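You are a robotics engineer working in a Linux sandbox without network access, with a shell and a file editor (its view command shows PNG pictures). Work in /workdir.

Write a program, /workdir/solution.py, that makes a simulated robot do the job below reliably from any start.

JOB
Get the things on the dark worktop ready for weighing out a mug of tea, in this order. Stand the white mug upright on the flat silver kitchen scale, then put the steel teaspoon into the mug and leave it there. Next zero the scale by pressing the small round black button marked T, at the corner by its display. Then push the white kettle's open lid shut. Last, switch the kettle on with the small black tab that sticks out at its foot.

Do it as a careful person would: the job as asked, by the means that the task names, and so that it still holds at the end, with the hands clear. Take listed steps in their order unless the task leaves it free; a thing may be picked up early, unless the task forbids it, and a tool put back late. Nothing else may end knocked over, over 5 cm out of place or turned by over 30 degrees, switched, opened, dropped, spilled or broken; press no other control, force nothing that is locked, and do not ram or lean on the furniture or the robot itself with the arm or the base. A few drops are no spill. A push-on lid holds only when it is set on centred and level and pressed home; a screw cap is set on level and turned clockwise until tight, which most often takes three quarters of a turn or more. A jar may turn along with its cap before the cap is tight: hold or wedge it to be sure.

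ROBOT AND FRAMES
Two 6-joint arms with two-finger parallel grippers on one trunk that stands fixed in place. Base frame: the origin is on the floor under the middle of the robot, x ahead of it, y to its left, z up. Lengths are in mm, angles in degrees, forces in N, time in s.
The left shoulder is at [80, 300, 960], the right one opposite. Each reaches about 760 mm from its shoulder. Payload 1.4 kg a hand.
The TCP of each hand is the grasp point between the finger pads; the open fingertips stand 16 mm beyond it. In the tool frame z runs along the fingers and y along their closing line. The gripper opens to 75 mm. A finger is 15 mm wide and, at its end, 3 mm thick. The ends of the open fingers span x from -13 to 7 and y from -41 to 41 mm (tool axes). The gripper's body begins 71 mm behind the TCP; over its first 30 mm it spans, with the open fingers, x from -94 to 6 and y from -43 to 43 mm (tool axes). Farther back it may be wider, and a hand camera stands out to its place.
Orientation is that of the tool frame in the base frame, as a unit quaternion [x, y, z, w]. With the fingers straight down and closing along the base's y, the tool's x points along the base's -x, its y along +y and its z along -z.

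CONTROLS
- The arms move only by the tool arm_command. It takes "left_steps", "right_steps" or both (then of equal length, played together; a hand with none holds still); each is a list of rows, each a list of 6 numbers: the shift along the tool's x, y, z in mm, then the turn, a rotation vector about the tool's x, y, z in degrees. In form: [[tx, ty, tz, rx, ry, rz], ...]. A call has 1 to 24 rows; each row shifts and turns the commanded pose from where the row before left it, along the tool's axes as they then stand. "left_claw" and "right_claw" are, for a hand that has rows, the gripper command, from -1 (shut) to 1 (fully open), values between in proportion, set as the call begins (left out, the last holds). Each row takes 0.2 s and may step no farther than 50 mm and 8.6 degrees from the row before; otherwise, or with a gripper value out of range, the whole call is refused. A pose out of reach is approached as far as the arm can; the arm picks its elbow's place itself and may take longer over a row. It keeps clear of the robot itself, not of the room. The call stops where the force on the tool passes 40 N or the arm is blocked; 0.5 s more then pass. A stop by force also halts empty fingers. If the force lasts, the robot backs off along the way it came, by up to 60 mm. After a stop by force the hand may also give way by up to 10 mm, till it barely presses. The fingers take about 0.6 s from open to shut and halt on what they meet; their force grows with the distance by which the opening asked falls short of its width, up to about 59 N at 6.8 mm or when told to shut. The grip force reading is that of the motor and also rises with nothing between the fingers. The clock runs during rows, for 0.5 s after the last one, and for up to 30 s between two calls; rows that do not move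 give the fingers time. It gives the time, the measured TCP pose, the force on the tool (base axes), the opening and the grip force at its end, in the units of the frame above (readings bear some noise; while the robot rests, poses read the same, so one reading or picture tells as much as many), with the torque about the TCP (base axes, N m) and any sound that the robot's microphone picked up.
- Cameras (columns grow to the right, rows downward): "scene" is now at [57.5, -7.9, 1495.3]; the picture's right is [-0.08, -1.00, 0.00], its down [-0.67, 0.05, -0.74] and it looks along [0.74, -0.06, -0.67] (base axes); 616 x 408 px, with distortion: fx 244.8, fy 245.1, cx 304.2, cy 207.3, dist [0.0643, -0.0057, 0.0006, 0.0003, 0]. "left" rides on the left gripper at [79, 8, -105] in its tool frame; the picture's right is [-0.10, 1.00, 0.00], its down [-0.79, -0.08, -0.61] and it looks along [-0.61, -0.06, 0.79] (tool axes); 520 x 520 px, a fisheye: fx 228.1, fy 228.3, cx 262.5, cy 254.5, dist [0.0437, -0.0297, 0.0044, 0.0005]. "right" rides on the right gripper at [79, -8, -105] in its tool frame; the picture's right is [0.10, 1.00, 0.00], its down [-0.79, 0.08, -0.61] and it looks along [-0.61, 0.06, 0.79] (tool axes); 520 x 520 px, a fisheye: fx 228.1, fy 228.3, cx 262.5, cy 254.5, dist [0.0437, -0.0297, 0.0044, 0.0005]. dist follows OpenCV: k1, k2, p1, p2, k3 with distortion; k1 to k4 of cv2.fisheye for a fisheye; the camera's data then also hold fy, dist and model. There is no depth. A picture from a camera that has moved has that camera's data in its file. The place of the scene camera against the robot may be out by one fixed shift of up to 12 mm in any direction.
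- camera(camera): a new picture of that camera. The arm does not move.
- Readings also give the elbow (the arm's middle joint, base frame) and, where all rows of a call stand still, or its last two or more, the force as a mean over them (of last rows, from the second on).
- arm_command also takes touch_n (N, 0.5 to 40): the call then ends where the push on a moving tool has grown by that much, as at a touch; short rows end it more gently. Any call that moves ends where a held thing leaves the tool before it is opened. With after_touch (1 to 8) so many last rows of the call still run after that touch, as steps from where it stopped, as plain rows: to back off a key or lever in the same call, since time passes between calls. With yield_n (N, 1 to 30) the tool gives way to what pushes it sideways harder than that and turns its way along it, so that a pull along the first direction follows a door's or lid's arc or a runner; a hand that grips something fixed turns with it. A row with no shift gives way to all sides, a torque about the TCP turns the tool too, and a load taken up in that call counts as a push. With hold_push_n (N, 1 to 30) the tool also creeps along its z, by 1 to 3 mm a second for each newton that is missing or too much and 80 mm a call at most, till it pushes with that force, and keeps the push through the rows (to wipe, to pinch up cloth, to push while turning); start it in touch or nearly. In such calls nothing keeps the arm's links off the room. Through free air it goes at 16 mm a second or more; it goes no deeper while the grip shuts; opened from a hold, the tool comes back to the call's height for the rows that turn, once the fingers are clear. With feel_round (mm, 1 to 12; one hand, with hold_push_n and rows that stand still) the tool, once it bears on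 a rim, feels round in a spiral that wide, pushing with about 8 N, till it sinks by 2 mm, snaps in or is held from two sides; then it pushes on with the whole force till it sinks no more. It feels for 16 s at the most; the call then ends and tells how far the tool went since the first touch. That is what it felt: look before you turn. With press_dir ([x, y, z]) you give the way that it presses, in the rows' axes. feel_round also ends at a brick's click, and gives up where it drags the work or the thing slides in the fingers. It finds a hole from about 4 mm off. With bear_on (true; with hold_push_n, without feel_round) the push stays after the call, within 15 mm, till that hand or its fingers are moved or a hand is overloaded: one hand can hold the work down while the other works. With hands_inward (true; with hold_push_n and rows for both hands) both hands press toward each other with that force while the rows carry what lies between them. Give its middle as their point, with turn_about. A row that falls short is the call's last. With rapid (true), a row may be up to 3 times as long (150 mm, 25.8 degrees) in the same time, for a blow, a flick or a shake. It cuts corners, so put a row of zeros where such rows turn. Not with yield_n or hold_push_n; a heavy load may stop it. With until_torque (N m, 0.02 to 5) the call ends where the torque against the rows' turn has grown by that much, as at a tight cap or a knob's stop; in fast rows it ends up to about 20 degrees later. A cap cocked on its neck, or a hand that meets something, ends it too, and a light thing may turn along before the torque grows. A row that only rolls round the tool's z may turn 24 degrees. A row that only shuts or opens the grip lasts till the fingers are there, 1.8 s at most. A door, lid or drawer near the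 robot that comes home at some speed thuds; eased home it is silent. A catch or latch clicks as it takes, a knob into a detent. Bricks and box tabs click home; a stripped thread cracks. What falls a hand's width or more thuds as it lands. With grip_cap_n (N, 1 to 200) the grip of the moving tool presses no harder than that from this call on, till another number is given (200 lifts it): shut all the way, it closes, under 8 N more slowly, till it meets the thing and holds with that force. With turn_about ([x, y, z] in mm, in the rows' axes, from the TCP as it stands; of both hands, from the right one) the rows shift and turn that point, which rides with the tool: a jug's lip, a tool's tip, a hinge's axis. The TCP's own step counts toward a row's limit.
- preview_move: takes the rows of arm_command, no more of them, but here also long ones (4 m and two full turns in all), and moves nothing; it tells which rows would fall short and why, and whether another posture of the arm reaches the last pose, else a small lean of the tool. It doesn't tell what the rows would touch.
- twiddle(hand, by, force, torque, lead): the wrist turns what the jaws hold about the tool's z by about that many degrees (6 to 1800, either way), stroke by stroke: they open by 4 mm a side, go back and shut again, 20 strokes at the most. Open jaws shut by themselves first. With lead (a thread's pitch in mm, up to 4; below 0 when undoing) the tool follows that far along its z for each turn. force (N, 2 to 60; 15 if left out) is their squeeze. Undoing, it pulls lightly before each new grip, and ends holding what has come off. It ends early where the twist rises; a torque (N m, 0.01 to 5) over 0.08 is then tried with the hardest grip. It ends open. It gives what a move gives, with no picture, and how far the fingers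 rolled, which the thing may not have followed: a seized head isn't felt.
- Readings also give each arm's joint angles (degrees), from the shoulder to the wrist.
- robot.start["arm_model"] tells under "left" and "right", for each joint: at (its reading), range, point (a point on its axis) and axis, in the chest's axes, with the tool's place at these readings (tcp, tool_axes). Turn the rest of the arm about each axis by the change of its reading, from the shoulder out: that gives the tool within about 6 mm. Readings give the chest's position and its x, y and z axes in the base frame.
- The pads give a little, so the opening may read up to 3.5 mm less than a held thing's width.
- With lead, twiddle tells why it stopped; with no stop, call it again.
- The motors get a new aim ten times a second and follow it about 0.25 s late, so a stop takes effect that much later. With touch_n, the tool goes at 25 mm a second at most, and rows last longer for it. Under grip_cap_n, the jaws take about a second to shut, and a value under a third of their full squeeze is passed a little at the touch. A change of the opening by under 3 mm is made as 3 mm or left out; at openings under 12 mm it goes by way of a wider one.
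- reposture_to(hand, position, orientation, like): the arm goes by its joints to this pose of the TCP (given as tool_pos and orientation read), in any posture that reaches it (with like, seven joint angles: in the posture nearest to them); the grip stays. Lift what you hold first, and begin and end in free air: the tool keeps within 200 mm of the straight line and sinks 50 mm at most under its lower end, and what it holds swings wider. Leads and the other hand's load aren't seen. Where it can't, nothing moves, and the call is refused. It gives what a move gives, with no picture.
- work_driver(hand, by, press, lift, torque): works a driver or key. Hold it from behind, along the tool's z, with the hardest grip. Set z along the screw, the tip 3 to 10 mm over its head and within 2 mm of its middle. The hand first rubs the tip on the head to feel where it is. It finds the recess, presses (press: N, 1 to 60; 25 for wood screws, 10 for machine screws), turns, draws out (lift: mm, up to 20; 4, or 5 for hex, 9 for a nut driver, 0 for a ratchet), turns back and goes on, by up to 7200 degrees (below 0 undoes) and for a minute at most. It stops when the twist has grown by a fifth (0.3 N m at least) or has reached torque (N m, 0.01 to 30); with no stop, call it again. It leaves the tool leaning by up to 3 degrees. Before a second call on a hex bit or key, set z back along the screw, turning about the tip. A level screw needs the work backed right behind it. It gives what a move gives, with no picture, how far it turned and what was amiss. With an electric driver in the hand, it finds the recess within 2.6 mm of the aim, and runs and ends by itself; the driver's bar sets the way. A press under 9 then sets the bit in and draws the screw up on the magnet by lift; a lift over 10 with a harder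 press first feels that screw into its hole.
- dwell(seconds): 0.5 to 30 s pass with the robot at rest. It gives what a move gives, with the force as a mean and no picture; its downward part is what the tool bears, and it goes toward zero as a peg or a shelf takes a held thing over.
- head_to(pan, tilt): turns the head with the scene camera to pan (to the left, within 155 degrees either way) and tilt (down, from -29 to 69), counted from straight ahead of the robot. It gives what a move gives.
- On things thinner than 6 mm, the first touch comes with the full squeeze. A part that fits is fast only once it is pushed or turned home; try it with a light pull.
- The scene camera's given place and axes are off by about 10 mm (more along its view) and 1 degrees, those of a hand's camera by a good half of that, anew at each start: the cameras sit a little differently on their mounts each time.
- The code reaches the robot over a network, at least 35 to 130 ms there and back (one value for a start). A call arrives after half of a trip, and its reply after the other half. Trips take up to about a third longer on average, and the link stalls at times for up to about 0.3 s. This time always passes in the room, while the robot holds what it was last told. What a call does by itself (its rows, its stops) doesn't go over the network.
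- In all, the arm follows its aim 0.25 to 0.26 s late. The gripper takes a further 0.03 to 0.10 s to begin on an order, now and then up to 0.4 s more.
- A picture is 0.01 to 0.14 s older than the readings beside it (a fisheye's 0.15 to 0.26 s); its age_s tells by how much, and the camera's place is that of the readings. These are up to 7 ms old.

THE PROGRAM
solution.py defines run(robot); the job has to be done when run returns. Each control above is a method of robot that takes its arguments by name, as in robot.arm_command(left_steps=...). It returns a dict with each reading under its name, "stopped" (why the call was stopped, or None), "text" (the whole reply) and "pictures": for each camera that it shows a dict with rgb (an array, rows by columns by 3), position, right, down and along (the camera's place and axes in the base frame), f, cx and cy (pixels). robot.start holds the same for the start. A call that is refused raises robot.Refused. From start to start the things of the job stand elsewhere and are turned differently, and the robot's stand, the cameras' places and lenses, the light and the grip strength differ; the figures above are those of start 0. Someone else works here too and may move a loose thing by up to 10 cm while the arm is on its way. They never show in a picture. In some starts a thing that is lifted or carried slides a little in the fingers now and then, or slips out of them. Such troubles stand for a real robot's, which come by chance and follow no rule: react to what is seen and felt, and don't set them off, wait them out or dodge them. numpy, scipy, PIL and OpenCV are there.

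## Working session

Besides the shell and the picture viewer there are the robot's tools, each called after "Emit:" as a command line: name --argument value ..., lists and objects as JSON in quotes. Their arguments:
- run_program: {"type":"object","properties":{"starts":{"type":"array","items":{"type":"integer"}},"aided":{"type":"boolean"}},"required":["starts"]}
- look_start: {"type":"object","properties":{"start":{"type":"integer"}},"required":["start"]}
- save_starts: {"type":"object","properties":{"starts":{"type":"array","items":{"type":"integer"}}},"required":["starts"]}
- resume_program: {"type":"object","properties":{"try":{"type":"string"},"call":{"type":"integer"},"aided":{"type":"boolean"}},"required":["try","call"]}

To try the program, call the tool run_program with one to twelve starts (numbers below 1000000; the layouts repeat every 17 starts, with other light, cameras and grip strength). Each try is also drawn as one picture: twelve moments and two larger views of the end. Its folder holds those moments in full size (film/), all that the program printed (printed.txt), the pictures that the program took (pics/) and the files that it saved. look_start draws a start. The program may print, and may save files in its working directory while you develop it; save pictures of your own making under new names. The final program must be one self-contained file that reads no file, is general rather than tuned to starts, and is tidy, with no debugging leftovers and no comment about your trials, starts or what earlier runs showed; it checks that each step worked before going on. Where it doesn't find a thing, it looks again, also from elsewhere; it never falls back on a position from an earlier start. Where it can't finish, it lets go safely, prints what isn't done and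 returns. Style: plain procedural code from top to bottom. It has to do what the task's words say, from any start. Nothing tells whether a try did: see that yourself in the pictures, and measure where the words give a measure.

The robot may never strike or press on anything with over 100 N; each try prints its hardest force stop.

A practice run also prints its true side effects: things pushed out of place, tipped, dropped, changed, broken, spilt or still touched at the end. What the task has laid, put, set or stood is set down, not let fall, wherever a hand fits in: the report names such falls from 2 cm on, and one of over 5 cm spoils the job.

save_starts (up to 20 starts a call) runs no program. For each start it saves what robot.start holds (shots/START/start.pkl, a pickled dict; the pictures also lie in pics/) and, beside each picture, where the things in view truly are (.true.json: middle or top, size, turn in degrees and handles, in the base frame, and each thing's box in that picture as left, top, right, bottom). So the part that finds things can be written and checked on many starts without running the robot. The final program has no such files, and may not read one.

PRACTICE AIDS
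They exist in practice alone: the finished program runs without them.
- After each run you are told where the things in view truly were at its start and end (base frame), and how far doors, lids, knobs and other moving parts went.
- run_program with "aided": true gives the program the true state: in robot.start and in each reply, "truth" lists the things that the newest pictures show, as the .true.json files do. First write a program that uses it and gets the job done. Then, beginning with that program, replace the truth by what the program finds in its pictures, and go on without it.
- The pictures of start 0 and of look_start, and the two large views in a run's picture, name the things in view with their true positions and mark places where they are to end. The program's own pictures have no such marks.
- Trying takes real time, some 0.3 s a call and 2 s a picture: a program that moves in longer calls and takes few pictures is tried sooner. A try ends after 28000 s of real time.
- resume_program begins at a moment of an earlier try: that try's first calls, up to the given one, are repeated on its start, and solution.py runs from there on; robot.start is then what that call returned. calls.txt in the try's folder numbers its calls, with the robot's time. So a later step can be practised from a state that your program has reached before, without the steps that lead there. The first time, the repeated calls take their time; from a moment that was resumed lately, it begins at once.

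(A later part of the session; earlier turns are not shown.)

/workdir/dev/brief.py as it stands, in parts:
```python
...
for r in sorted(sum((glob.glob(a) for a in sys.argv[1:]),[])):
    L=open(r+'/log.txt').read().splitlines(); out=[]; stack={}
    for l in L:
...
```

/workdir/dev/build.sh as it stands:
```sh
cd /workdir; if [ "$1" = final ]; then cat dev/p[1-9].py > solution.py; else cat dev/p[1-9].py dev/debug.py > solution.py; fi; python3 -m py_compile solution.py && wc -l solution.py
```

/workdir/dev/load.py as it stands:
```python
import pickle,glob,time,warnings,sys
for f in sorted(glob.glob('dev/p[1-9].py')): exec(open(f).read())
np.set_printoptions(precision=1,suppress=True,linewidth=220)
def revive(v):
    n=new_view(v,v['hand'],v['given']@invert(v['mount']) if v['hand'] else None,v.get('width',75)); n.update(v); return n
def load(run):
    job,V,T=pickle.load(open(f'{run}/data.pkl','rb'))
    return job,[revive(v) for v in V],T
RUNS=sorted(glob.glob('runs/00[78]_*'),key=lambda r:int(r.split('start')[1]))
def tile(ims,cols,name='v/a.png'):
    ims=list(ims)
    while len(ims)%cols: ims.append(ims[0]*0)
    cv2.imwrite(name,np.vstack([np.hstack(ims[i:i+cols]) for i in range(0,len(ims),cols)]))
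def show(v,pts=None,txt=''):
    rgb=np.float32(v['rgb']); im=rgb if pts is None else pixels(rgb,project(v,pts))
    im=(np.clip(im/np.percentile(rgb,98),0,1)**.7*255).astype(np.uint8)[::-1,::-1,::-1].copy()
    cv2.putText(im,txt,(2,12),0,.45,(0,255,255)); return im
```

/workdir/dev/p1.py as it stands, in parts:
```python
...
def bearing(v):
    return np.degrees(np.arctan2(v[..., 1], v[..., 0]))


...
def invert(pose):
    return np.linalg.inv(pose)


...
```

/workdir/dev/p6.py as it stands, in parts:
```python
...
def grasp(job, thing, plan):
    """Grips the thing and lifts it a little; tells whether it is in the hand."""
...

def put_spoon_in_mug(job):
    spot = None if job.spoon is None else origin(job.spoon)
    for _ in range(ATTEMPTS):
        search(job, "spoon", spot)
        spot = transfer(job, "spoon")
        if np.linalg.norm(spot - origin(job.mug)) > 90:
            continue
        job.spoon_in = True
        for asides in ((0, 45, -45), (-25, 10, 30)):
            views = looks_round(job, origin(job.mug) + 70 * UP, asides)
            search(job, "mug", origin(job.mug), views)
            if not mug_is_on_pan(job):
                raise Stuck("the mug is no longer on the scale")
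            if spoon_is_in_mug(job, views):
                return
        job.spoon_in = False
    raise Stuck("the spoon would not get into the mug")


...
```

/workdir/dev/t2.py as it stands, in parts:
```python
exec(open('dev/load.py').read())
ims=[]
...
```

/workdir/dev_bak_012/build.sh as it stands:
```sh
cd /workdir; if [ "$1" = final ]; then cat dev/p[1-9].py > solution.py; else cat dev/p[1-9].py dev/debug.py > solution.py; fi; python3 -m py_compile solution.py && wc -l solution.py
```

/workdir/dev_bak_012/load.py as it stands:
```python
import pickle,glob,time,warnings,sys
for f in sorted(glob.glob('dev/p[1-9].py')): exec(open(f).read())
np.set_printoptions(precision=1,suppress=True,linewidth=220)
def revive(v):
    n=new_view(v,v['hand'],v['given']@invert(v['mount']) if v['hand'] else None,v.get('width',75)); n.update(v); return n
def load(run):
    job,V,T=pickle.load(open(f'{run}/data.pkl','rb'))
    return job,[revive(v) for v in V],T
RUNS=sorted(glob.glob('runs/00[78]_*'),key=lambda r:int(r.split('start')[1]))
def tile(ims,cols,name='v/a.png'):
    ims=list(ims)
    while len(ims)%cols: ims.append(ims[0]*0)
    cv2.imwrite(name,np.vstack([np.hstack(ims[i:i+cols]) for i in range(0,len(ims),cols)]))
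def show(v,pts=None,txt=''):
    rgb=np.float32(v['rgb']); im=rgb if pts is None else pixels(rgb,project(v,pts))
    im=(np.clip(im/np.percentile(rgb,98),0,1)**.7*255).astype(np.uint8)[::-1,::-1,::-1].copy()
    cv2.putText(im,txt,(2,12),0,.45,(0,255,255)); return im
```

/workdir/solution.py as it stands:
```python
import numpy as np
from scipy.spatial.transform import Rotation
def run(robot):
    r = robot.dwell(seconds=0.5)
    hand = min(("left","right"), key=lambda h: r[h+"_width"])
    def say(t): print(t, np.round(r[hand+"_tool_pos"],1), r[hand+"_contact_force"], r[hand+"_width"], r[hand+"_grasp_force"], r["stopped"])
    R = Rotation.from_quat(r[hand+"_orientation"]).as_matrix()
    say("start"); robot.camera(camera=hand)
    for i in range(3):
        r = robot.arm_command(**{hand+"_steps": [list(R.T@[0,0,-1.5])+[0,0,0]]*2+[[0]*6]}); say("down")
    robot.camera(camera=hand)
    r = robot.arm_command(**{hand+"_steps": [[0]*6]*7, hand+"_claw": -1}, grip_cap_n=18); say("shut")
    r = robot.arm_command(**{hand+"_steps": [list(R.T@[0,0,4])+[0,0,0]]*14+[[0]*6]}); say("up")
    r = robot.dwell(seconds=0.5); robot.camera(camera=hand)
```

Emit:
resume_program --try "013_start64" --call 84

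```text
start 64: the program ran to its end; ended at 182 s after 10 calls; force stops 0; side effects: teaspoon is still touched; picture: runs/014_start64/film.png
truly, at the start (base frame, mm): mug middle [546.0, -355.0, 957.0], turned -84.0 degrees; kitchen scale pan top [587.0, 42.0, 928.0], turned 180.0 degrees; teaspoon middle [451.0, -99.0, 917.0], turned 72.0 degrees; kitchen scale tare button middle [532.0, 146.0, 929.0], slid to -0.0 (shut 0.0, open 2.0); kettle lid middle [713.0, -305.0, 1182.0], turned to 82.0 degrees (shut 0.0, open 82.0); kettle switch middle [615.0, -307.0, 948.0], turned to 0.0 degrees (shut 0.0, open 14.0); kitchen scale middle [587.0, 60.0, 919.0], turned 180.0 degrees; top sink counter drawer middle [669.0, -239.0, 787.0], slid to 0.0 (shut 0.0, open 475.0); kettle base middle [712.0, -252.0, 921.0], turned -90.0 degrees; kettle middle [712.0, -283.0, 1024.0], turned -90.0 degrees; kitchen timer middle [700.0, -480.0, 927.0], turned -90.0 degrees; dial middle [700.0, -480.0, 958.0], turned to 0.0 degrees (shut 0.0, open 355.0); second sink counter drawer middle [669.0, -239.0, 641.0], slid to 0.0 (shut 0.0, open 475.0)
truly, at the end (base frame, mm): mug middle [597.0, 49.0, 975.0], turned -5.0 degrees; kitchen scale pan top [588.0, 42.0, 928.0], turned -180.0 degrees; teaspoon middle [445.0, -100.0, 952.0], turned 90.0 degrees; tea mug top [579.0, 51.0, 935.0], turned -5.0 degrees; kitchen scale tare button middle [533.0, 146.0, 929.0], slid to -0.0 (shut 0.0, open 2.0); kettle lid middle [713.0, -305.0, 1182.0], turned to 82.0 degrees (shut 0.0, open 82.0); kettle switch middle [615.0, -307.0, 948.0], turned to 0.0 degrees (shut 0.0, open 14.0); kitchen scale middle [588.0, 60.0, 919.0], turned -180.0 degrees; kettle base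 middle [712.0, -252.0, 921.0], turned -90.0 degrees; top sink counter drawer middle [669.0, -239.0, 787.0], slid to 0.0 (shut 0.0, open 475.0); kettle middle [712.0, -283.0, 1024.0], turned -90.0 degrees; scouring pad middle [807.0, -60.0, 914.0], its own corners [[734.0, -7.0, 914.0], [786.0, -148.0, 914.0], [880.0, -113.0, 914.0], [828.0, 28.0, 914.0]], 100% lying open; second sink counter drawer middle [669.0, -239.0, 641.0], slid to 0.0 (shut 0.0, open 475.0); dial middle [700.0, -480.0, 958.0], turned to 0.0 degrees (shut 0.0, open 355.0); kitchen timer middle [700.0, -480.0, 927.0], turned -90.0 degrees
truly, parts that move: kitchen scale tare button slides from 0 (shut) to 2 (open) mm: -0 at the start, -0 to -0 on the way, -0 at the end; kettle lid turns from 0 (shut) to 82 (open) degrees: 82 at the start, 82 to 82 on the way, 82 at the end; kettle switch turns from 0 (shut) to 14 (open) degrees: 0 at the start, 0 to 0 on the way, 0 at the end; top sink counter drawer slides from 0 (shut) to 475 (open) mm: 0 at the start, 0 to 0 on the way, 0 at the end; dial turns from 0 (shut) to 355 (open) degrees: 0 at the start, 0 to 0 on the way, 0 at the end; second sink counter drawer slides from 0 (shut) to 475 (open) mm: 0 at the start, 0 to 0 on the way, 0 at the end
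start [ 448.9 -127.1  928.8] [3.7, 0.2, 5.8] 31.5 0.0 None
down [ 449.1 -127.4  928.7] [2.9, 0.4, 5.9] 31.7 0.2 None
down [ 448.9 -127.1  928.6] [3.4, 0.4, 6.5] 31.7 0.1 None
down [ 448.8 -126.9  928.4] [5.8, -0.1, 9.3] 31.7 0.7 None
shut [ 445.2 -127.2  928.1] [-2.4, -1.0, 6.4] 6.7 38.2 None
up [ 446.8 -129.2  965.3] [-3.5, -0.7, -1.2] 6.7 38.4 None
```

Emit:
resume_program --try "012_start56" --call 203

```text
start 56: the program ran to its end; ended at 434 s after 10 calls; force stops 0; side effects: teaspoon is still touched; picture: runs/015_start56/film.png
truly, at the start (base frame, mm): mug middle [532.0, -211.0, 957.0], turned 65.0 degrees; kitchen scale pan top [637.0, 192.0, 928.0], turned 180.0 degrees; teaspoon middle [565.0, -27.0, 917.0], turned -19.0 degrees; kitchen scale tare button middle [582.0, 296.0, 929.0], slid to -0.0 (shut 0.0, open 2.0); kettle lid middle [763.0, -155.0, 1182.0], turned to 82.0 degrees (shut 0.0, open 82.0); kettle switch middle [665.0, -157.0, 948.0], turned to 0.0 degrees (shut 0.0, open 14.0); kitchen scale middle [637.0, 210.0, 919.0], turned 180.0 degrees; kitchen timer middle [750.0, -330.0, 927.0], turned -90.0 degrees; dial middle [750.0, -330.0, 958.0], turned to 0.0 degrees (shut 0.0, open 355.0)
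truly, at the end (base frame, mm): mug middle [655.0, 170.0, 975.0], turned -48.0 degrees; teaspoon middle [502.0, 2.0, 964.0], turned -110.0 degrees; kettle lid middle [763.0, -155.0, 1182.0], turned to 82.0 degrees (shut 0.0, open 82.0); kettle switch middle [665.0, -157.0, 948.0], turned to 0.0 degrees (shut 0.0, open 14.0); kitchen scale middle [638.0, 210.0, 919.0], turned -180.0 degrees; kettle base middle [762.0, -102.0, 921.0], turned -90.0 degrees; kettle middle [762.0, -133.0, 1024.0], turned -90.0 degrees; top sink counter drawer middle [719.0, -89.0, 787.0], slid to 0.0 (shut 0.0, open 475.0); scouring pad middle [857.0, 90.0, 914.0], its own corners [[784.0, 143.0, 914.0], [836.0, 2.0, 914.0], [930.0, 37.0, 914.0], [878.0, 178.0, 914.0]], 100% lying open; second sink counter drawer middle [719.0, -89.0, 641.0], slid to 0.0 (shut 0.0, open 475.0); dial middle [750.0, -330.0, 958.0], turned to 0.0 degrees (shut 0.0, open 355.0); kitchen timer middle [750.0, -330.0, 927.0], turned -90.0 degrees
truly, parts that move: kitchen scale tare button slides from 0 (shut) to 2 (open) mm: -0 at the start, -0 to -0 on the way, -0 at the end; kettle lid turns from 0 (shut) to 82 (open) degrees: 82 at the start, 82 to 82 on the way, 82 at the end; kettle switch turns from 0 (shut) to 14 (open) degrees: 0 at the start, 0 to 0 on the way, 0 at the end; dial turns from 0 (shut) to 355 (open) degrees: 0 at the start, 0 to 0 on the way, 0 at the end; top sink counter drawer slides from 0 (shut) to 475 (open) mm: 0 at the start, 0 to 0 on the way, 0 at the end; second sink counter drawer slides from 0 (shut) to 475 (open) mm: 0 at the start, 0 to 0 on the way, 0 at the end
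start [506.7  28.3 930.9] [3.3, -0.5, 4.0] 31.5 0.1 None
down [506.8  28.5 930.8] [6.6, -2.6, 5.8] 31.5 0.2 None
down [506.8  28.4 930.7] [7.1, -2.2, 5.7] 31.5 0.6 None
down [506.7  28.4 930.6] [6.9, -1.4, 6.7] 31.5 0.3 None
shut [507.9  28.7 928.3] [-4.1, 1.1, 1.6] 2.1 19.1 None
up [505.9  29.4 973. ] [-6.3, 2.6, -3.1] 2.1 19.1 None
```

Emit:
resume_program --try "012_start55" --call 114

```text
start 55: the program ran to its end; ended at 230 s after 10 calls; force stops 0; side effects: teaspoon is still touched; picture: runs/016_start55/film.png
truly, at the start (base frame, mm): mug middle [554.0, -186.0, 957.0], turned -5.0 degrees; kitchen scale pan top [637.0, 192.0, 928.0], turned 180.0 degrees; teaspoon middle [640.0, -45.0, 917.0], turned 90.0 degrees; kitchen scale tare button middle [582.0, 296.0, 929.0], slid to -0.0 (shut 0.0, open 2.0); kettle lid middle [763.0, -155.0, 1182.0], turned to 82.0 degrees (shut 0.0, open 82.0); kettle switch middle [665.0, -157.0, 948.0], turned to 0.0 degrees (shut 0.0, open 14.0); kitchen scale middle [637.0, 210.0, 919.0], turned 180.0 degrees; kitchen timer middle [750.0, -330.0, 927.0], turned -90.0 degrees; dial middle [750.0, -330.0, 958.0], turned to 0.0 degrees (shut 0.0, open 355.0); top sink counter drawer middle [719.0, -89.0, 787.0], slid to 0.0 (shut 0.0, open 475.0); kettle base middle [762.0, -102.0, 921.0], turned -90.0 degrees; kettle middle [762.0, -133.0, 1024.0], turned -90.0 degrees
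truly, at the end (base frame, mm): mug middle [660.0, 196.0, 975.0], turned 37.0 degrees; kitchen scale pan top [638.0, 192.0, 928.0], turned 180.0 degrees; teaspoon middle [651.0, -48.0, 948.0], turned 60.0 degrees; tea mug top [645.0, 185.0, 935.0], turned 37.0 degrees; kitchen scale tare button middle [583.0, 296.0, 929.0], slid to -0.0 (shut 0.0, open 2.0); kettle lid middle [763.0, -155.0, 1182.0], turned to 82.0 degrees (shut 0.0, open 82.0); kettle switch middle [665.0, -157.0, 948.0], turned to 0.0 degrees (shut 0.0, open 14.0); kettle base middle [762.0, -102.0, 921.0], turned -90.0 degrees; kettle middle [762.0, -133.0, 1024.0], turned -90.0 degrees; top sink counter drawer middle [719.0, -89.0, 787.0], slid to 0.0 (shut 0.0, open 475.0); dial middle [750.0, -330.0, 958.0], turned to 0.0 degrees (shut 0.0, open 355.0); kitchen timer middle [750.0, -330.0, 927.0], turned -90.0 degrees; scouring pad middle [857.0, 90.0, 914.0], its own corners [[784.0, 143.0, 914.0], [836.0, 2.0, 914.0], [930.0, 37.0, 914.0], [878.0, 178.0, 914.0]], 100% lying open; kitchen scale middle [638.0, 210.0, 919.0], turned 180.0 degrees; second sink counter drawer middle [719.0, -89.0, 641.0], slid to 0.0 (shut 0.0, open 475.0); kettle cord middle [994.0, -238.0, 933.0]
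truly, parts that move: kitchen scale tare button slides from 0 (shut) to 2 (open) mm: -0 at the start, -0 to -0 on the way, -0 at the end; kettle lid turns from 0 (shut) to 82 (open) degrees: 82 at the start, 82 to 82 on the way, 82 at the end; kettle switch turns from 0 (shut) to 14 (open) degrees: 0 at the start, 0 to 0 on the way, 0 at the end; dial turns from 0 (shut) to 355 (open) degrees: 0 at the start, 0 to 0 on the way, 0 at the end; top sink counter drawer slides from 0 (shut) to 475 (open) mm: 0 at the start, 0 to 0 on the way, 0 at the end; second sink counter drawer slides from 0 (shut) to 475 (open) mm: 0 at the start, 0 to 0 on the way, 0 at the end
start [634.2 -71.4 928.7] [-5.9, -2.9, 2.3] 32.2 0.1 None
down [634.2 -71.4 928.7] [1.0, 0.1, 4.8] 32.2 0.0 None
down [634.3 -71.4 928.5] [2.9, 0.8, 6.1] 32.2 0.3 None
down [634.5 -71.6 928.2] [5.3, 0.5, 8.5] 32.2 0.2 None
shut [639.5 -68.9 926.1] [2.4, 1.5, 4.8] 1.8 18.6 None
up [629.8 -72.2 956.8] [-7.6, -2.3, -2.5] 1.8 18.0 None
```

```bash
cd /workdir; sh dev/build.sh; python3 - <<'EOF'
import cv2,glob,numpy as np
rows=[]
for r in ('014_start64','015_start56','016_start55'):
    fs=[f for f in sorted(glob.glob(f'runs/{r}/pics/*.png')) if not f.split('/')[-1].startswith('000')]
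    print(fs)
    ims=[]
    for f in fs[-3:]:
        im=cv2.imread(f).astype(np.float32); im=(np.clip(im/np.percentile(im,99),0,1)**.65*255).astype(np.uint8)
        ims.append(cv2.resize(im[130:330,162:362],(420,420),interpolation=cv2.INTER_CUBIC))
    rows.append(np.hstack(ims))
cv2.imwrite('v/a.png',np.vstack(rows))
EOF
```

```text
1368 solution.py
['runs/014_start64/pics/109_right.png', 'runs/014_start64/pics/114_right.png', 'runs/014_start64/pics/119_right.png']
['runs/015_start56/pics/245_left.png', 'runs/015_start56/pics/249_left.png', 'runs/015_start56/pics/253_left.png']
['runs/016_start55/pics/145_right.png', 'runs/016_start55/pics/149_right.png', 'runs/016_start55/pics/154_right.png']
```

View /workdir/v/a.png

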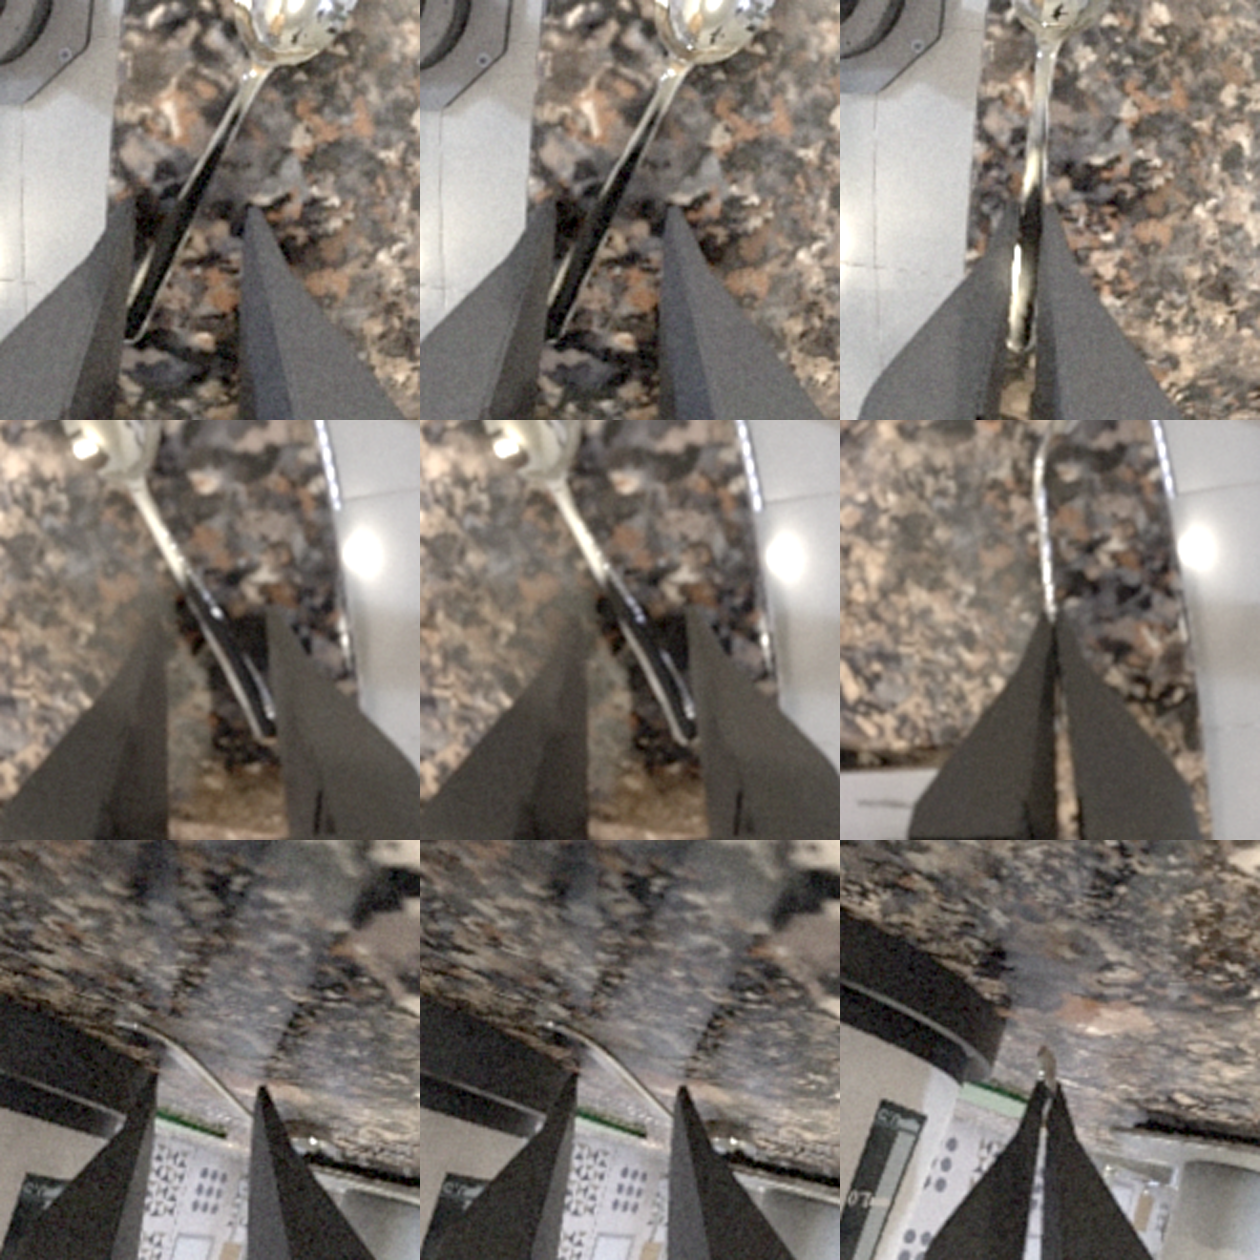

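```bash
cd /workdir; cat > dev/exp2.py <<'EOF'
import numpy as np
from scipy.spatial.transform import Rotation
def run(robot):
    r = robot.dwell(seconds=0.5)
    hand = min(("left","right"), key=lambda h: r[h+"_width"])
    def say(t): print(t, np.round(r[hand+"_tool_pos"],1), r[hand+"_contact_force"], r[hand+"_width"], r[hand+"_grasp_force"], r["stopped"])
    R = Rotation.from_quat(r[hand+"_orientation"]).as_matrix()
    say("start"); robot.camera(camera=hand)
    for d in ([8,0,0],[0,0,6],[0,0,6],[-8,0,0],[8,0,0]):
        r = robot.arm_command(**{hand+"_steps": [list(R.T@d)+[0,0,0]]*8+[[0]*6]}); say(str(d))
        if d[2]: robot.camera(camera=hand)
EOF
cp dev/exp2.py solution.py
cat > dev/t.py <<'EOF'
exec(open('dev/load.py').read())
import re
for r in sorted(glob.glob('runs/01[23]_*')):
  job,V,T=pickle.load(open(r+'/data.pkl','rb'))
  L=open(r+'/log.txt').read()
  L=L[L.index('put_spoon_in_mug'):]
  for m in re.finditer(r'LOOK (\d+) .*\n +seen_in_place \n.*\n +grasp(?:.*\n)+?.*W0 tip\[(.*?)\].* w([\d.]+) g(\d+)',L):
    v=V[int(m.group(1))]; g=invert(v['state']['spoon'])@v['place']@invert(job.mount[v['hand']])
    y=g[:3,1]; 
    print(r[5:],'askew %4.0f lean %4.0f tilt %4.0f camera side %+.0f'%((bearing(y)+180)%180-90,np.degrees(np.arcsin(y[2])),np.degrees(np.arccos(-g[2,2])),np.sign(g[0,0])),'w',m.group(3),'g',m.group(4),m.group(2))
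EOF
python3 dev/t.py
```

```text
012_start52 askew    0 lean  -12 tilt   18 camera side +1 w 6.4 g 34 545.2 -190.8 4.6
012_start54 askew   -0 lean   -1 tilt   44 camera side +1 w 6.4 g 47 593.0 -91.8 0.9
012_start54 askew    0 lean  -13 tilt   17 camera side +1 w 6.4 g 42 514.7 17.2 5.7
012_start55 askew  -40 lean  -13 tilt   47 camera side -1 w 1.8 g 21 645.9 -75.9 1.7
012_start55 askew    0 lean   12 tilt   17 camera side +1 w 6.6 g 49 508.6 113.7 2.6
012_start56 askew   -0 lean    0 tilt   45 camera side -1 w 6.2 g 48 522.9 -89.5 1.4
012_start56 askew  -20 lean  -13 tilt   17 camera side +1 w 1.6 g 23 513.7 17.2 14.2
012_start57 askew   -0 lean    0 tilt   44 camera side -1 w 6.4 g 44 560.9 8.5 1.1
012_start57 askew  -21 lean  -14 tilt   18 camera side +1 w 6.8 g 39 509.7 96.7 5.8
012_start58 askew   20 lean   11 tilt   45 camera side +1 w 6.3 g 39 609.2 -22.0 5.5
012_start58 askew    1 lean   12 tilt   17 camera side +1 w 6.6 g 39 518.6 126.9 3.7
012_start59 askew   -0 lean   -1 tilt   13 camera side +1 w 0.0 g 32 478.9 -196.4 2.3
012_start59 askew  -20 lean  -12 tilt   17 camera side +1 w 6.6 g 46 488.5 -287.6 3.5
012_start67 askew    0 lean   -2 tilt   44 camera side +1 w 6.5 g 51 582.8 -112.5 -1.0
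012_start67 askew   -0 lean  -12 tilt   12 camera side +1 w 6.5 g 45 467.8 -182.6 0.7
013_start60 askew    1 lean    0 tilt   11 camera side +1 w 6.9 g 41 472.2 -249.9 4.4
013_start61 askew  -20 lean   -1 tilt   12 camera side +1 w 6.5 g 43 504.8 -112.6 4.9
013_start62 askew   -1 lean  -12 tilt   18 camera side +1 w 6.4 g 45 502.7 -230.7 5.2
013_start63 askew  -20 lean  -12 tilt   18 camera side +1 w 6.8 g 36 508.6 48.1 5.8
013_start64 askew   21 lean    2 tilt   10 camera side +1 w 1.8 g 36 445.8 -108.1 5.3
013_start65 askew    1 lean   13 tilt   13 camera side +1 w 6.4 g 42 490.6 -67.2 3.0
013_start66 askew    1 lean   12 tilt   16 camera side +1 w 6.4 g 42 489.4 -281.7 3.8
```

Emit:
resume_program --try "013_start64" --call 88

```text
start 64: the program ran to its end; ended at 189 s after 9 calls; force stops 0; side effects: teaspoon is still touched; picture: runs/017_start64/film.png
truly, at the start (base frame, mm): mug middle [546.0, -355.0, 957.0], turned -84.0 degrees; kitchen scale pan top [587.0, 42.0, 928.0], turned 180.0 degrees; teaspoon middle [451.0, -99.0, 917.0], turned 72.0 degrees; kitchen scale tare button middle [532.0, 146.0, 929.0], slid to -0.0 (shut 0.0, open 2.0); kettle lid middle [713.0, -305.0, 1182.0], turned to 82.0 degrees (shut 0.0, open 82.0); kettle switch middle [615.0, -307.0, 948.0], turned to 0.0 degrees (shut 0.0, open 14.0); kitchen scale middle [587.0, 60.0, 919.0], turned 180.0 degrees; top sink counter drawer middle [669.0, -239.0, 787.0], slid to 0.0 (shut 0.0, open 475.0); kettle base middle [712.0, -252.0, 921.0], turned -90.0 degrees; kettle middle [712.0, -283.0, 1024.0], turned -90.0 degrees; kitchen timer middle [700.0, -480.0, 927.0], turned -90.0 degrees; dial middle [700.0, -480.0, 958.0], turned to 0.0 degrees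 (shut 0.0, open 355.0); second sink counter drawer middle [669.0, -239.0, 641.0], slid to 0.0 (shut 0.0, open 475.0)
truly, at the end (base frame, mm): mug middle [597.0, 49.0, 975.0], turned -5.0 degrees; kitchen scale pan top [588.0, 42.0, 928.0], turned -180.0 degrees; teaspoon middle [508.0, -93.0, 965.0], turned 82.0 degrees; tea mug top [579.0, 51.0, 935.0], turned -5.0 degrees; kitchen scale tare button middle [533.0, 146.0, 929.0], slid to -0.0 (shut 0.0, open 2.0); kettle lid middle [713.0, -305.0, 1182.0], turned to 82.0 degrees (shut 0.0, open 82.0); kettle switch middle [615.0, -307.0, 948.0], turned to 0.0 degrees (shut 0.0, open 14.0); kitchen scale middle [588.0, 60.0, 919.0], turned -180.0 degrees; kettle base middle [712.0, -252.0, 921.0], turned -90.0 degrees; kettle middle [712.0, -283.0, 1024.0], turned -90.0 degrees; top sink counter drawer middle [669.0, -239.0, 787.0], slid to 0.0 (shut 0.0, open 475.0); scouring pad middle [807.0, -60.0, 914.0], its own corners [[734.0, -7.0, 914.0], [786.0, -148.0, 914.0], [880.0, -113.0, 914.0], [828.0, 28.0, 914.0]], 100% lying open; second sink counter drawer middle [669.0, -239.0, 641.0], slid to 0.0 (shut 0.0, open 475.0); dial middle [700.0, -480.0, 958.0], turned to 0.0 degrees (shut 0.0, open 355.0); kitchen timer middle [700.0, -480.0, 927.0], turned -90.0 degrees
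truly, parts that move: kitchen scale tare button slides from 0 (shut) to 2 (open) mm: -0 at the start, -0 to -0 on the way, -0 at the end; kettle lid turns from 0 (shut) to 82 (open) degrees: 82 at the start, 82 to 82 on the way, 82 at the end; kettle switch turns from 0 (shut) to 14 (open) degrees: 0 at the start, 0 to 0 on the way, 0 at the end; top sink counter drawer slides from 0 (shut) to 475 (open) mm: 0 at the start, 0 to 0 on the way, 0 at the end; dial turns from 0 (shut) to 355 (open) degrees: 0 at the start, 0 to 0 on the way, 0 at the end; second sink counter drawer slides from 0 (shut) to 475 (open) mm: 0 at the start, 0 to 0 on the way, 0 at the end
start [ 446.1 -129.1  961. ] [-2.3, 0.0, -1.4] 1.8 36.3 None
[8, 0, 0] [ 509.3 -126.7  968.7] [-6.6, -0.1, -2.5] 1.8 36.6 None
[0, 0, 6] [ 509.9 -127.   968.7] [-6.4, -1.1, -1.4] 1.8 36.1 None
[0, 0, 6] [ 509.1 -127.1  969. ] [-0.9, 0.3, -1.6] 1.8 36.1 None
[-8, 0, 0] [ 444.8 -128.4  966.4] [5.0, 0.4, 1.6] 1.8 36.3 None
[8, 0, 0] [ 508.  -126.4  974.6] [-6.4, -0.7, -2.0] 1.8 36.4 None
```

```bash
cd /workdir; sh dev/build.sh; python3 - <<'EOF'
import cv2,glob,numpy as np
fs=[f for f in sorted(glob.glob(f'runs/017_start64/pics/*.png')) if not f.split('/')[-1].startswith('000')]
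ims=[]
for f in fs[-3:][:2]:
    im=cv2.imread(f).astype(np.float32); im=(np.clip(im/np.percentile(im,99),0,1)**.65*255).astype(np.uint8)
    ims.append(cv2.resize(im[80:340,132:392],(520,520),interpolation=cv2.INTER_CUBIC))
cv2.imwrite('v/a.png',np.hstack(ims))
EOF
```

```text
1368 solution.py
```

View /workdir/v/a.png

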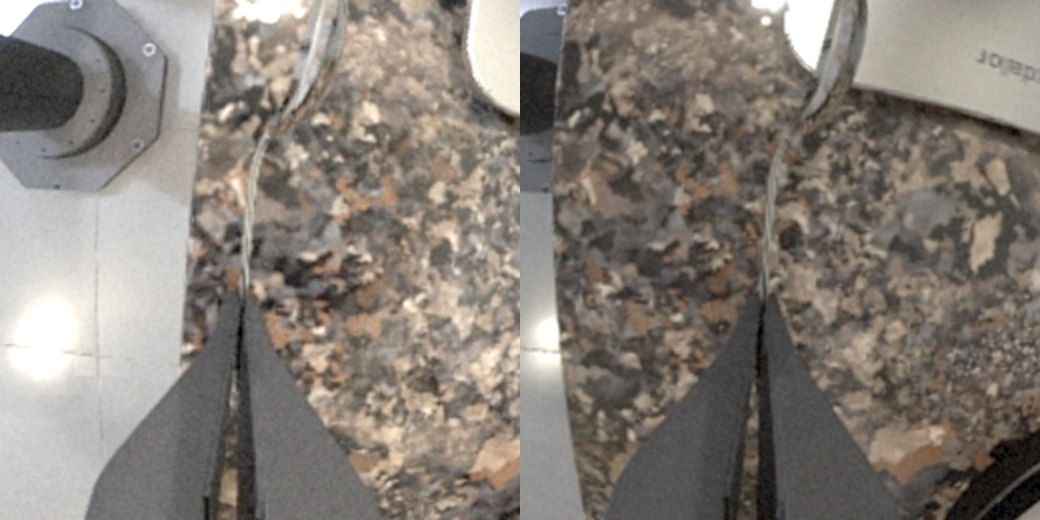

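```bash
cd /workdir; cat > dev/exp2.py <<'EOF'
import numpy as np
from scipy.spatial.transform import Rotation
def run(robot):
    r = robot.dwell(seconds=0.5)
    hand = min(("left","right"), key=lambda h: r[h+"_width"])
    def say(t): print(t, np.round(r[hand+"_tool_pos"],1), r[hand+"_width"], r[hand+"_grasp_force"], r["stopped"], r.get("heard"))
    for d,w in [([8,0,0],0)]+[([0,0,3],1.5)]*6+[([-4,0,0],0),([4,0,0],0)]:
        R = Rotation.from_quat(r[hand+"_orientation"]).as_matrix()
        r = robot.arm_command(**{hand+"_steps": [list(R.T@d)+list(R.T@np.array([0.4,-0.9,0])*w)]*8+[[0]*6]}); say(str(d))
        if r["stopped"]: break
    robot.camera(camera=hand)
EOF
cp dev/exp2.py solution.py
```

```text
(no output)
```

Emit:
resume_program --try "013_start64" --call 88

```text
start 64: the program ran to its end; ended at 202 s after 11 calls; force stops 0; side effects: teaspoon is still touched; picture: runs/018_start64/film.png
truly, at the start (base frame, mm): mug middle [546.0, -355.0, 957.0], turned -84.0 degrees; kitchen scale pan top [587.0, 42.0, 928.0], turned 180.0 degrees; teaspoon middle [451.0, -99.0, 917.0], turned 72.0 degrees; kitchen scale tare button middle [532.0, 146.0, 929.0], slid to -0.0 (shut 0.0, open 2.0); kettle lid middle [713.0, -305.0, 1182.0], turned to 82.0 degrees (shut 0.0, open 82.0); kettle switch middle [615.0, -307.0, 948.0], turned to 0.0 degrees (shut 0.0, open 14.0); kitchen scale middle [587.0, 60.0, 919.0], turned 180.0 degrees; top sink counter drawer middle [669.0, -239.0, 787.0], slid to 0.0 (shut 0.0, open 475.0); kettle base middle [712.0, -252.0, 921.0], turned -90.0 degrees; kettle middle [712.0, -283.0, 1024.0], turned -90.0 degrees; kitchen timer middle [700.0, -480.0, 927.0], turned -90.0 degrees; dial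 middle [700.0, -480.0, 958.0], turned to 0.0 degrees (shut 0.0, open 355.0); second sink counter drawer middle [669.0, -239.0, 641.0], slid to 0.0 (shut 0.0, open 475.0)
truly, at the end (base frame, mm): mug middle [597.0, 49.0, 975.0], turned -5.0 degrees; kitchen scale pan top [588.0, 42.0, 928.0], turned -180.0 degrees; teaspoon middle [490.0, -103.0, 1117.0], turned 110.0 degrees; tea mug top [579.0, 51.0, 935.0], turned -5.0 degrees; kitchen scale tare button middle [533.0, 146.0, 929.0], slid to -0.0 (shut 0.0, open 2.0); kettle lid middle [713.0, -305.0, 1182.0], turned to 82.0 degrees (shut 0.0, open 82.0); kitchen scale middle [588.0, 60.0, 919.0], turned -180.0 degrees; kettle middle [712.0, -283.0, 1024.0], turned -90.0 degrees; kettle base middle [712.0, -252.0, 921.0], turned -90.0 degrees; scouring pad middle [807.0, -60.0, 914.0], its own corners [[734.0, -7.0, 914.0], [786.0, -148.0, 914.0], [880.0, -113.0, 914.0], [828.0, 28.0, 914.0]], 100% lying open; top sink counter drawer middle [669.0, -239.0, 787.0], slid to 0.0 (shut 0.0, open 475.0)
truly, parts that move: kitchen scale tare button slides from 0 (shut) to 2 (open) mm: -0 at the start, -0 to -0 on the way, -0 at the end; kettle lid turns from 0 (shut) to 82 (open) degrees: 82 at the start, 82 to 82 on the way, 82 at the end; kettle switch turns from 0 (shut) to 14 (open) degrees: 0 at the start, 0 to 0 on the way, 0 at the end; top sink counter drawer slides from 0 (shut) to 475 (open) mm: 0 at the start, 0 to 0 on the way, 0 at the end; dial turns from 0 (shut) to 355 (open) degrees: 0 at the start, 0 to 0 on the way, 0 at the end; second sink counter drawer slides from 0 (shut) to 475 (open) mm: 0 at the start, 0 to 0 on the way, 0 at the end
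[8, 0, 0] [ 509.4 -127.1  968.4] 1.8 36.5 None None
[0, 0, 3] [ 510.  -127.9  984.6] 1.8 36.1 None None
[0, 0, 3] [ 508.1 -129.8 1008.9] 1.8 36.0 None None
[0, 0, 3] [ 504.  -131.1 1031.7] 1.8 36.7 None None
[0, 0, 3] [ 503.3 -132.6 1056.6] 1.8 36.7 None None
[0, 0, 3] [ 501.5 -133.2 1080.5] 1.8 36.9 None None
[0, 0, 3] [ 499.4 -135.  1105.3] 1.8 36.2 None None
[-4, 0, 0] [ 468.4 -136.4 1106.5] 1.8 36.2 None None
[4, 0, 0] [ 494.9 -135.5 1105.6] 1.8 36.5 None None
```

```bash
cd /workdir; sh dev/build.sh
```

```text
1368 solution.py
```

```bash
cd /workdir; cat > dev/exp2.py <<'EOF'
import numpy as np
from scipy.spatial.transform import Rotation
def run(robot):
    r = robot.dwell(seconds=0.5)
    hand = min(("left","right"), key=lambda h: r[h+"_width"])
    def say(t): print(t, np.round(r[hand+"_tool_pos"],1), r[hand+"_width"], r[hand+"_grasp_force"], r["stopped"])
    R = Rotation.from_quat(r[hand+"_orientation"]).as_matrix()
    say("start")
    r = robot.arm_command(**{hand+"_steps": [[0]*6]*7, hand+"_claw": 2*16/75-1}); say("open"); robot.camera(camera=hand)
    r = robot.arm_command(**{hand+"_steps": [[0]*6]*7, hand+"_claw": -1}, grip_cap_n=18); say("shut")
    r = robot.arm_command(**{hand+"_steps": [list(R.T@[0,0,4])+[0,0,0]]*12+[[0]*6]}); say("up")
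    r = robot.dwell(seconds=0.5); robot.camera(camera=hand)
EOF
cp dev/exp2.py solution.py
```

```text
(no output)
```

Emit:
resume_program --try "013_start64" --call 85

```text
start 64: the program ran to its end; ended at 183 s after 7 calls; force stops 0; side effects: teaspoon is still touched; picture: runs/019_start64/film.png
truly, at the start (base frame, mm): mug middle [546.0, -355.0, 957.0], turned -84.0 degrees; kitchen scale pan top [587.0, 42.0, 928.0], turned 180.0 degrees; teaspoon middle [451.0, -99.0, 917.0], turned 72.0 degrees; kitchen scale tare button middle [532.0, 146.0, 929.0], slid to -0.0 (shut 0.0, open 2.0); kettle lid middle [713.0, -305.0, 1182.0], turned to 82.0 degrees (shut 0.0, open 82.0); kettle switch middle [615.0, -307.0, 948.0], turned to 0.0 degrees (shut 0.0, open 14.0); kitchen scale middle [587.0, 60.0, 919.0], turned 180.0 degrees; top sink counter drawer middle [669.0, -239.0, 787.0], slid to 0.0 (shut 0.0, open 475.0); kettle base middle [712.0, -252.0, 921.0], turned -90.0 degrees; kettle middle [712.0, -283.0, 1024.0], turned -90.0 degrees; kitchen timer middle [700.0, -480.0, 927.0], turned -90.0 degrees; dial middle [700.0, -480.0, 958.0], turned to 0.0 degrees (shut 0.0, open 355.0); second sink counter drawer middle [669.0, -239.0, 641.0], slid to 0.0 (shut 0.0, open 475.0)
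truly, at the end (base frame, mm): mug middle [597.0, 49.0, 975.0], turned -5.0 degrees; kitchen scale pan top [588.0, 42.0, 928.0], turned -180.0 degrees; teaspoon middle [446.0, -98.0, 955.0], turned 82.0 degrees; tea mug top [579.0, 51.0, 935.0], turned -5.0 degrees; kitchen scale tare button middle [533.0, 146.0, 929.0], slid to -0.0 (shut 0.0, open 2.0); kettle lid middle [713.0, -305.0, 1182.0], turned to 82.0 degrees (shut 0.0, open 82.0); kettle switch middle [615.0, -307.0, 948.0], turned to 0.0 degrees (shut 0.0, open 14.0); kitchen scale middle [588.0, 60.0, 919.0], turned -180.0 degrees; kettle base middle [712.0, -252.0, 921.0], turned -90.0 degrees; top sink counter drawer middle [669.0, -239.0, 787.0], slid to 0.0 (shut 0.0, open 475.0); kettle middle [712.0, -283.0, 1024.0], turned -90.0 degrees; scouring pad middle [807.0, -60.0, 914.0], its own corners [[734.0, -7.0, 914.0], [786.0, -148.0, 914.0], [880.0, -113.0, 914.0], [828.0, 28.0, 914.0]], 100% lying open; second sink counter drawer middle [669.0, -239.0, 641.0], slid to 0.0 (shut 0.0, open 475.0); dial middle [700.0, -480.0, 958.0], turned to 0.0 degrees (shut 0.0, open 355.0); kitchen timer middle [700.0, -480.0, 927.0], turned -90.0 degrees
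truly, parts that move: kitchen scale tare button slides from 0 (shut) to 2 (open) mm: -0 at the start, -0 to -0 on the way, -0 at the end; kettle lid turns from 0 (shut) to 82 (open) degrees: 82 at the start, 82 to 82 on the way, 82 at the end; kettle switch turns from 0 (shut) to 14 (open) degrees: 0 at the start, 0 to 0 on the way, 0 at the end; top sink counter drawer slides from 0 (shut) to 475 (open) mm: 0 at the start, 0 to 0 on the way, 0 at the end; dial turns from 0 (shut) to 355 (open) degrees: 0 at the start, 0 to 0 on the way, 0 at the end; second sink counter drawer slides from 0 (shut) to 475 (open) mm: 0 at the start, 0 to 0 on the way, 0 at the end
start [ 447.1 -127.4  928.7] 1.8 36.9 None
open [ 449.  -127.4  928.7] 15.7 0.1 None
shut [ 447.7 -127.4  928.9] 1.9 20.8 None
up [ 446.5 -129.6  964.6] 1.9 20.0 None
```

Emit:
resume_program --try "012_start56" --call 204

```text
start 56: the program ran to its end; ended at 434 s after 7 calls; force stops 0; side effects: none; picture: runs/020_start56/film.png
truly, at the start (base frame, mm): mug middle [532.0, -211.0, 957.0], turned 65.0 degrees; kitchen scale pan top [637.0, 192.0, 928.0], turned 180.0 degrees; teaspoon middle [565.0, -27.0, 917.0], turned -19.0 degrees; kitchen scale tare button middle [582.0, 296.0, 929.0], slid to -0.0 (shut 0.0, open 2.0); kettle lid middle [763.0, -155.0, 1182.0], turned to 82.0 degrees (shut 0.0, open 82.0); kettle switch middle [665.0, -157.0, 948.0], turned to 0.0 degrees (shut 0.0, open 14.0); kitchen scale middle [637.0, 210.0, 919.0], turned 180.0 degrees; kitchen timer middle [750.0, -330.0, 927.0], turned -90.0 degrees; dial middle [750.0, -330.0, 958.0], turned to 0.0 degrees (shut 0.0, open 355.0)
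truly, at the end (base frame, mm): mug middle [655.0, 170.0, 975.0], turned -48.0 degrees; teaspoon middle [502.0, 0.0, 917.0], turned -108.0 degrees; kettle lid middle [763.0, -155.0, 1182.0], turned to 82.0 degrees (shut 0.0, open 82.0); kettle switch middle [665.0, -157.0, 948.0], turned to 0.0 degrees (shut 0.0, open 14.0); kitchen scale middle [638.0, 210.0, 919.0], turned -180.0 degrees; kettle base middle [762.0, -102.0, 921.0], turned -90.0 degrees; top sink counter drawer middle [719.0, -89.0, 787.0], slid to 0.0 (shut 0.0, open 475.0); kettle middle [762.0, -133.0, 1024.0], turned -90.0 degrees; scouring pad middle [857.0, 90.0, 914.0], its own corners [[784.0, 143.0, 914.0], [836.0, 2.0, 914.0], [930.0, 37.0, 914.0], [878.0, 178.0, 914.0]], 100% lying open; second sink counter drawer middle [719.0, -89.0, 641.0], slid to 0.0 (shut 0.0, open 475.0); dial middle [750.0, -330.0, 958.0], turned to 0.0 degrees (shut 0.0, open 355.0); kitchen timer middle [750.0, -330.0, 927.0], turned -90.0 degrees
truly, parts that move: kitchen scale tare button slides from 0 (shut) to 2 (open) mm: -0 at the start, -0 to -0 on the way, -0 at the end; kettle lid turns from 0 (shut) to 82 (open) degrees: 82 at the start, 82 to 82 on the way, 82 at the end; kettle switch turns from 0 (shut) to 14 (open) degrees: 0 at the start, 0 to 0 on the way, 0 at the end; dial turns from 0 (shut) to 355 (open) degrees: 0 at the start, 0 to 0 on the way, 0 at the end; top sink counter drawer slides from 0 (shut) to 475 (open) mm: 0 at the start, 0 to 0 on the way, 0 at the end; second sink counter drawer slides from 0 (shut) to 475 (open) mm: 0 at the start, 0 to 0 on the way, 0 at the end
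start [509.4  28.  935.8] 1.6 23.1 None
open [507.3  29.  930.3] 15.4 0.0 None
shut [506.4  29.4 928.3] 6.9 22.7 None
up [506.4  29.5 944.6] 0.0 43.4 stopped in row 5 (left hand): the held thing left the tool; the commanded pose is now the measured one
```

Emit:
resume_program --try "012_start55" --call 115

```text
start 55: the program ran to its end; ended at 230 s after 7 calls; force stops 0; side effects: teaspoon is still touched; picture: runs/021_start55/film.png
truly, at the start (base frame, mm): mug middle [554.0, -186.0, 957.0], turned -5.0 degrees; kitchen scale pan top [637.0, 192.0, 928.0], turned 180.0 degrees; teaspoon middle [640.0, -45.0, 917.0], turned 90.0 degrees; kitchen scale tare button middle [582.0, 296.0, 929.0], slid to -0.0 (shut 0.0, open 2.0); kettle lid middle [763.0, -155.0, 1182.0], turned to 82.0 degrees (shut 0.0, open 82.0); kettle switch middle [665.0, -157.0, 948.0], turned to 0.0 degrees (shut 0.0, open 14.0); kitchen scale middle [637.0, 210.0, 919.0], turned 180.0 degrees; kitchen timer middle [750.0, -330.0, 927.0], turned -90.0 degrees; dial middle [750.0, -330.0, 958.0], turned to 0.0 degrees (shut 0.0, open 355.0); top sink counter drawer middle [719.0, -89.0, 787.0], slid to 0.0 (shut 0.0, open 475.0); kettle base middle [762.0, -102.0, 921.0], turned -90.0 degrees; kettle middle [762.0, -133.0, 1024.0], turned -90.0 degrees
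truly, at the end (base frame, mm): mug middle [660.0, 196.0, 975.0], turned 37.0 degrees; kitchen scale pan top [638.0, 192.0, 928.0], turned 180.0 degrees; teaspoon middle [656.0, -46.0, 952.0], turned 60.0 degrees; tea mug top [645.0, 185.0, 935.0], turned 37.0 degrees; kitchen scale tare button middle [583.0, 296.0, 929.0], slid to -0.0 (shut 0.0, open 2.0); kettle lid middle [763.0, -155.0, 1182.0], turned to 82.0 degrees (shut 0.0, open 82.0); kettle switch middle [665.0, -157.0, 948.0], turned to 0.0 degrees (shut 0.0, open 14.0); kettle base middle [762.0, -102.0, 921.0], turned -90.0 degrees; kettle middle [762.0, -133.0, 1024.0], turned -90.0 degrees; top sink counter drawer middle [719.0, -89.0, 787.0], slid to 0.0 (shut 0.0, open 475.0); dial middle [750.0, -330.0, 958.0], turned to 0.0 degrees (shut 0.0, open 355.0); scouring pad middle [857.0, 90.0, 914.0], its own corners [[784.0, 143.0, 914.0], [836.0, 2.0, 914.0], [930.0, 37.0, 914.0], [878.0, 178.0, 914.0]], 100% lying open; kitchen scale middle [638.0, 210.0, 919.0], turned 180.0 degrees; second sink counter drawer middle [719.0, -89.0, 641.0], slid to 0.0 (shut 0.0, open 475.0); kettle cord middle [994.0, -238.0, 933.0]; washing-up liquid middle [1002.0, 110.0, 1016.0], turned -80.0 degrees
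truly, parts that move: kitchen scale tare button slides from 0 (shut) to 2 (open) mm: -0 at the start, -0 to -0 on the way, -0 at the end; kettle lid turns from 0 (shut) to 82 (open) degrees: 82 at the start, 82 to 82 on the way, 82 at the end; kettle switch turns from 0 (shut) to 14 (open) degrees: 0 at the start, 0 to 0 on the way, 0 at the end; dial turns from 0 (shut) to 355 (open) degrees: 0 at the start, 0 to 0 on the way, 0 at the end; top sink counter drawer slides from 0 (shut) to 475 (open) mm: 0 at the start, 0 to 0 on the way, 0 at the end; second sink counter drawer slides from 0 (shut) to 475 (open) mm: 0 at the start, 0 to 0 on the way, 0 at the end
start [635.3 -69.9 925.9] 1.8 20.9 None
open [638.8 -72.2 927.3] 15.7 0.0 None
shut [636.9 -71.5 926.3] 1.8 19.6 None
up [632.  -72.8 960.1] 1.8 20.2 None
```

```bash
cd /workdir; sh dev/build.sh; python3 - <<'EOF'
import cv2,glob,numpy as np
cols=[]
for r in ('019_start64','020_start56','021_start55'):
    fs=[f for f in sorted(glob.glob(f'runs/{r}/pics/*.png')) if not f.split('/')[-1].startswith('000')]
    ims=[]
    for f in fs[-2:]:
        im=cv2.imread(f).astype(np.float32); im=(np.clip(im/np.percentile(im,99),0,1)**.65*255).astype(np.uint8)
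        ims.append(cv2.resize(im[70:330,132:392],(380,380),interpolation=cv2.INTER_CUBIC))
    cols.append(np.vstack(ims))
cv2.imwrite('v/a.png',np.hstack(cols))
EOF
```

```text
1368 solution.py
```

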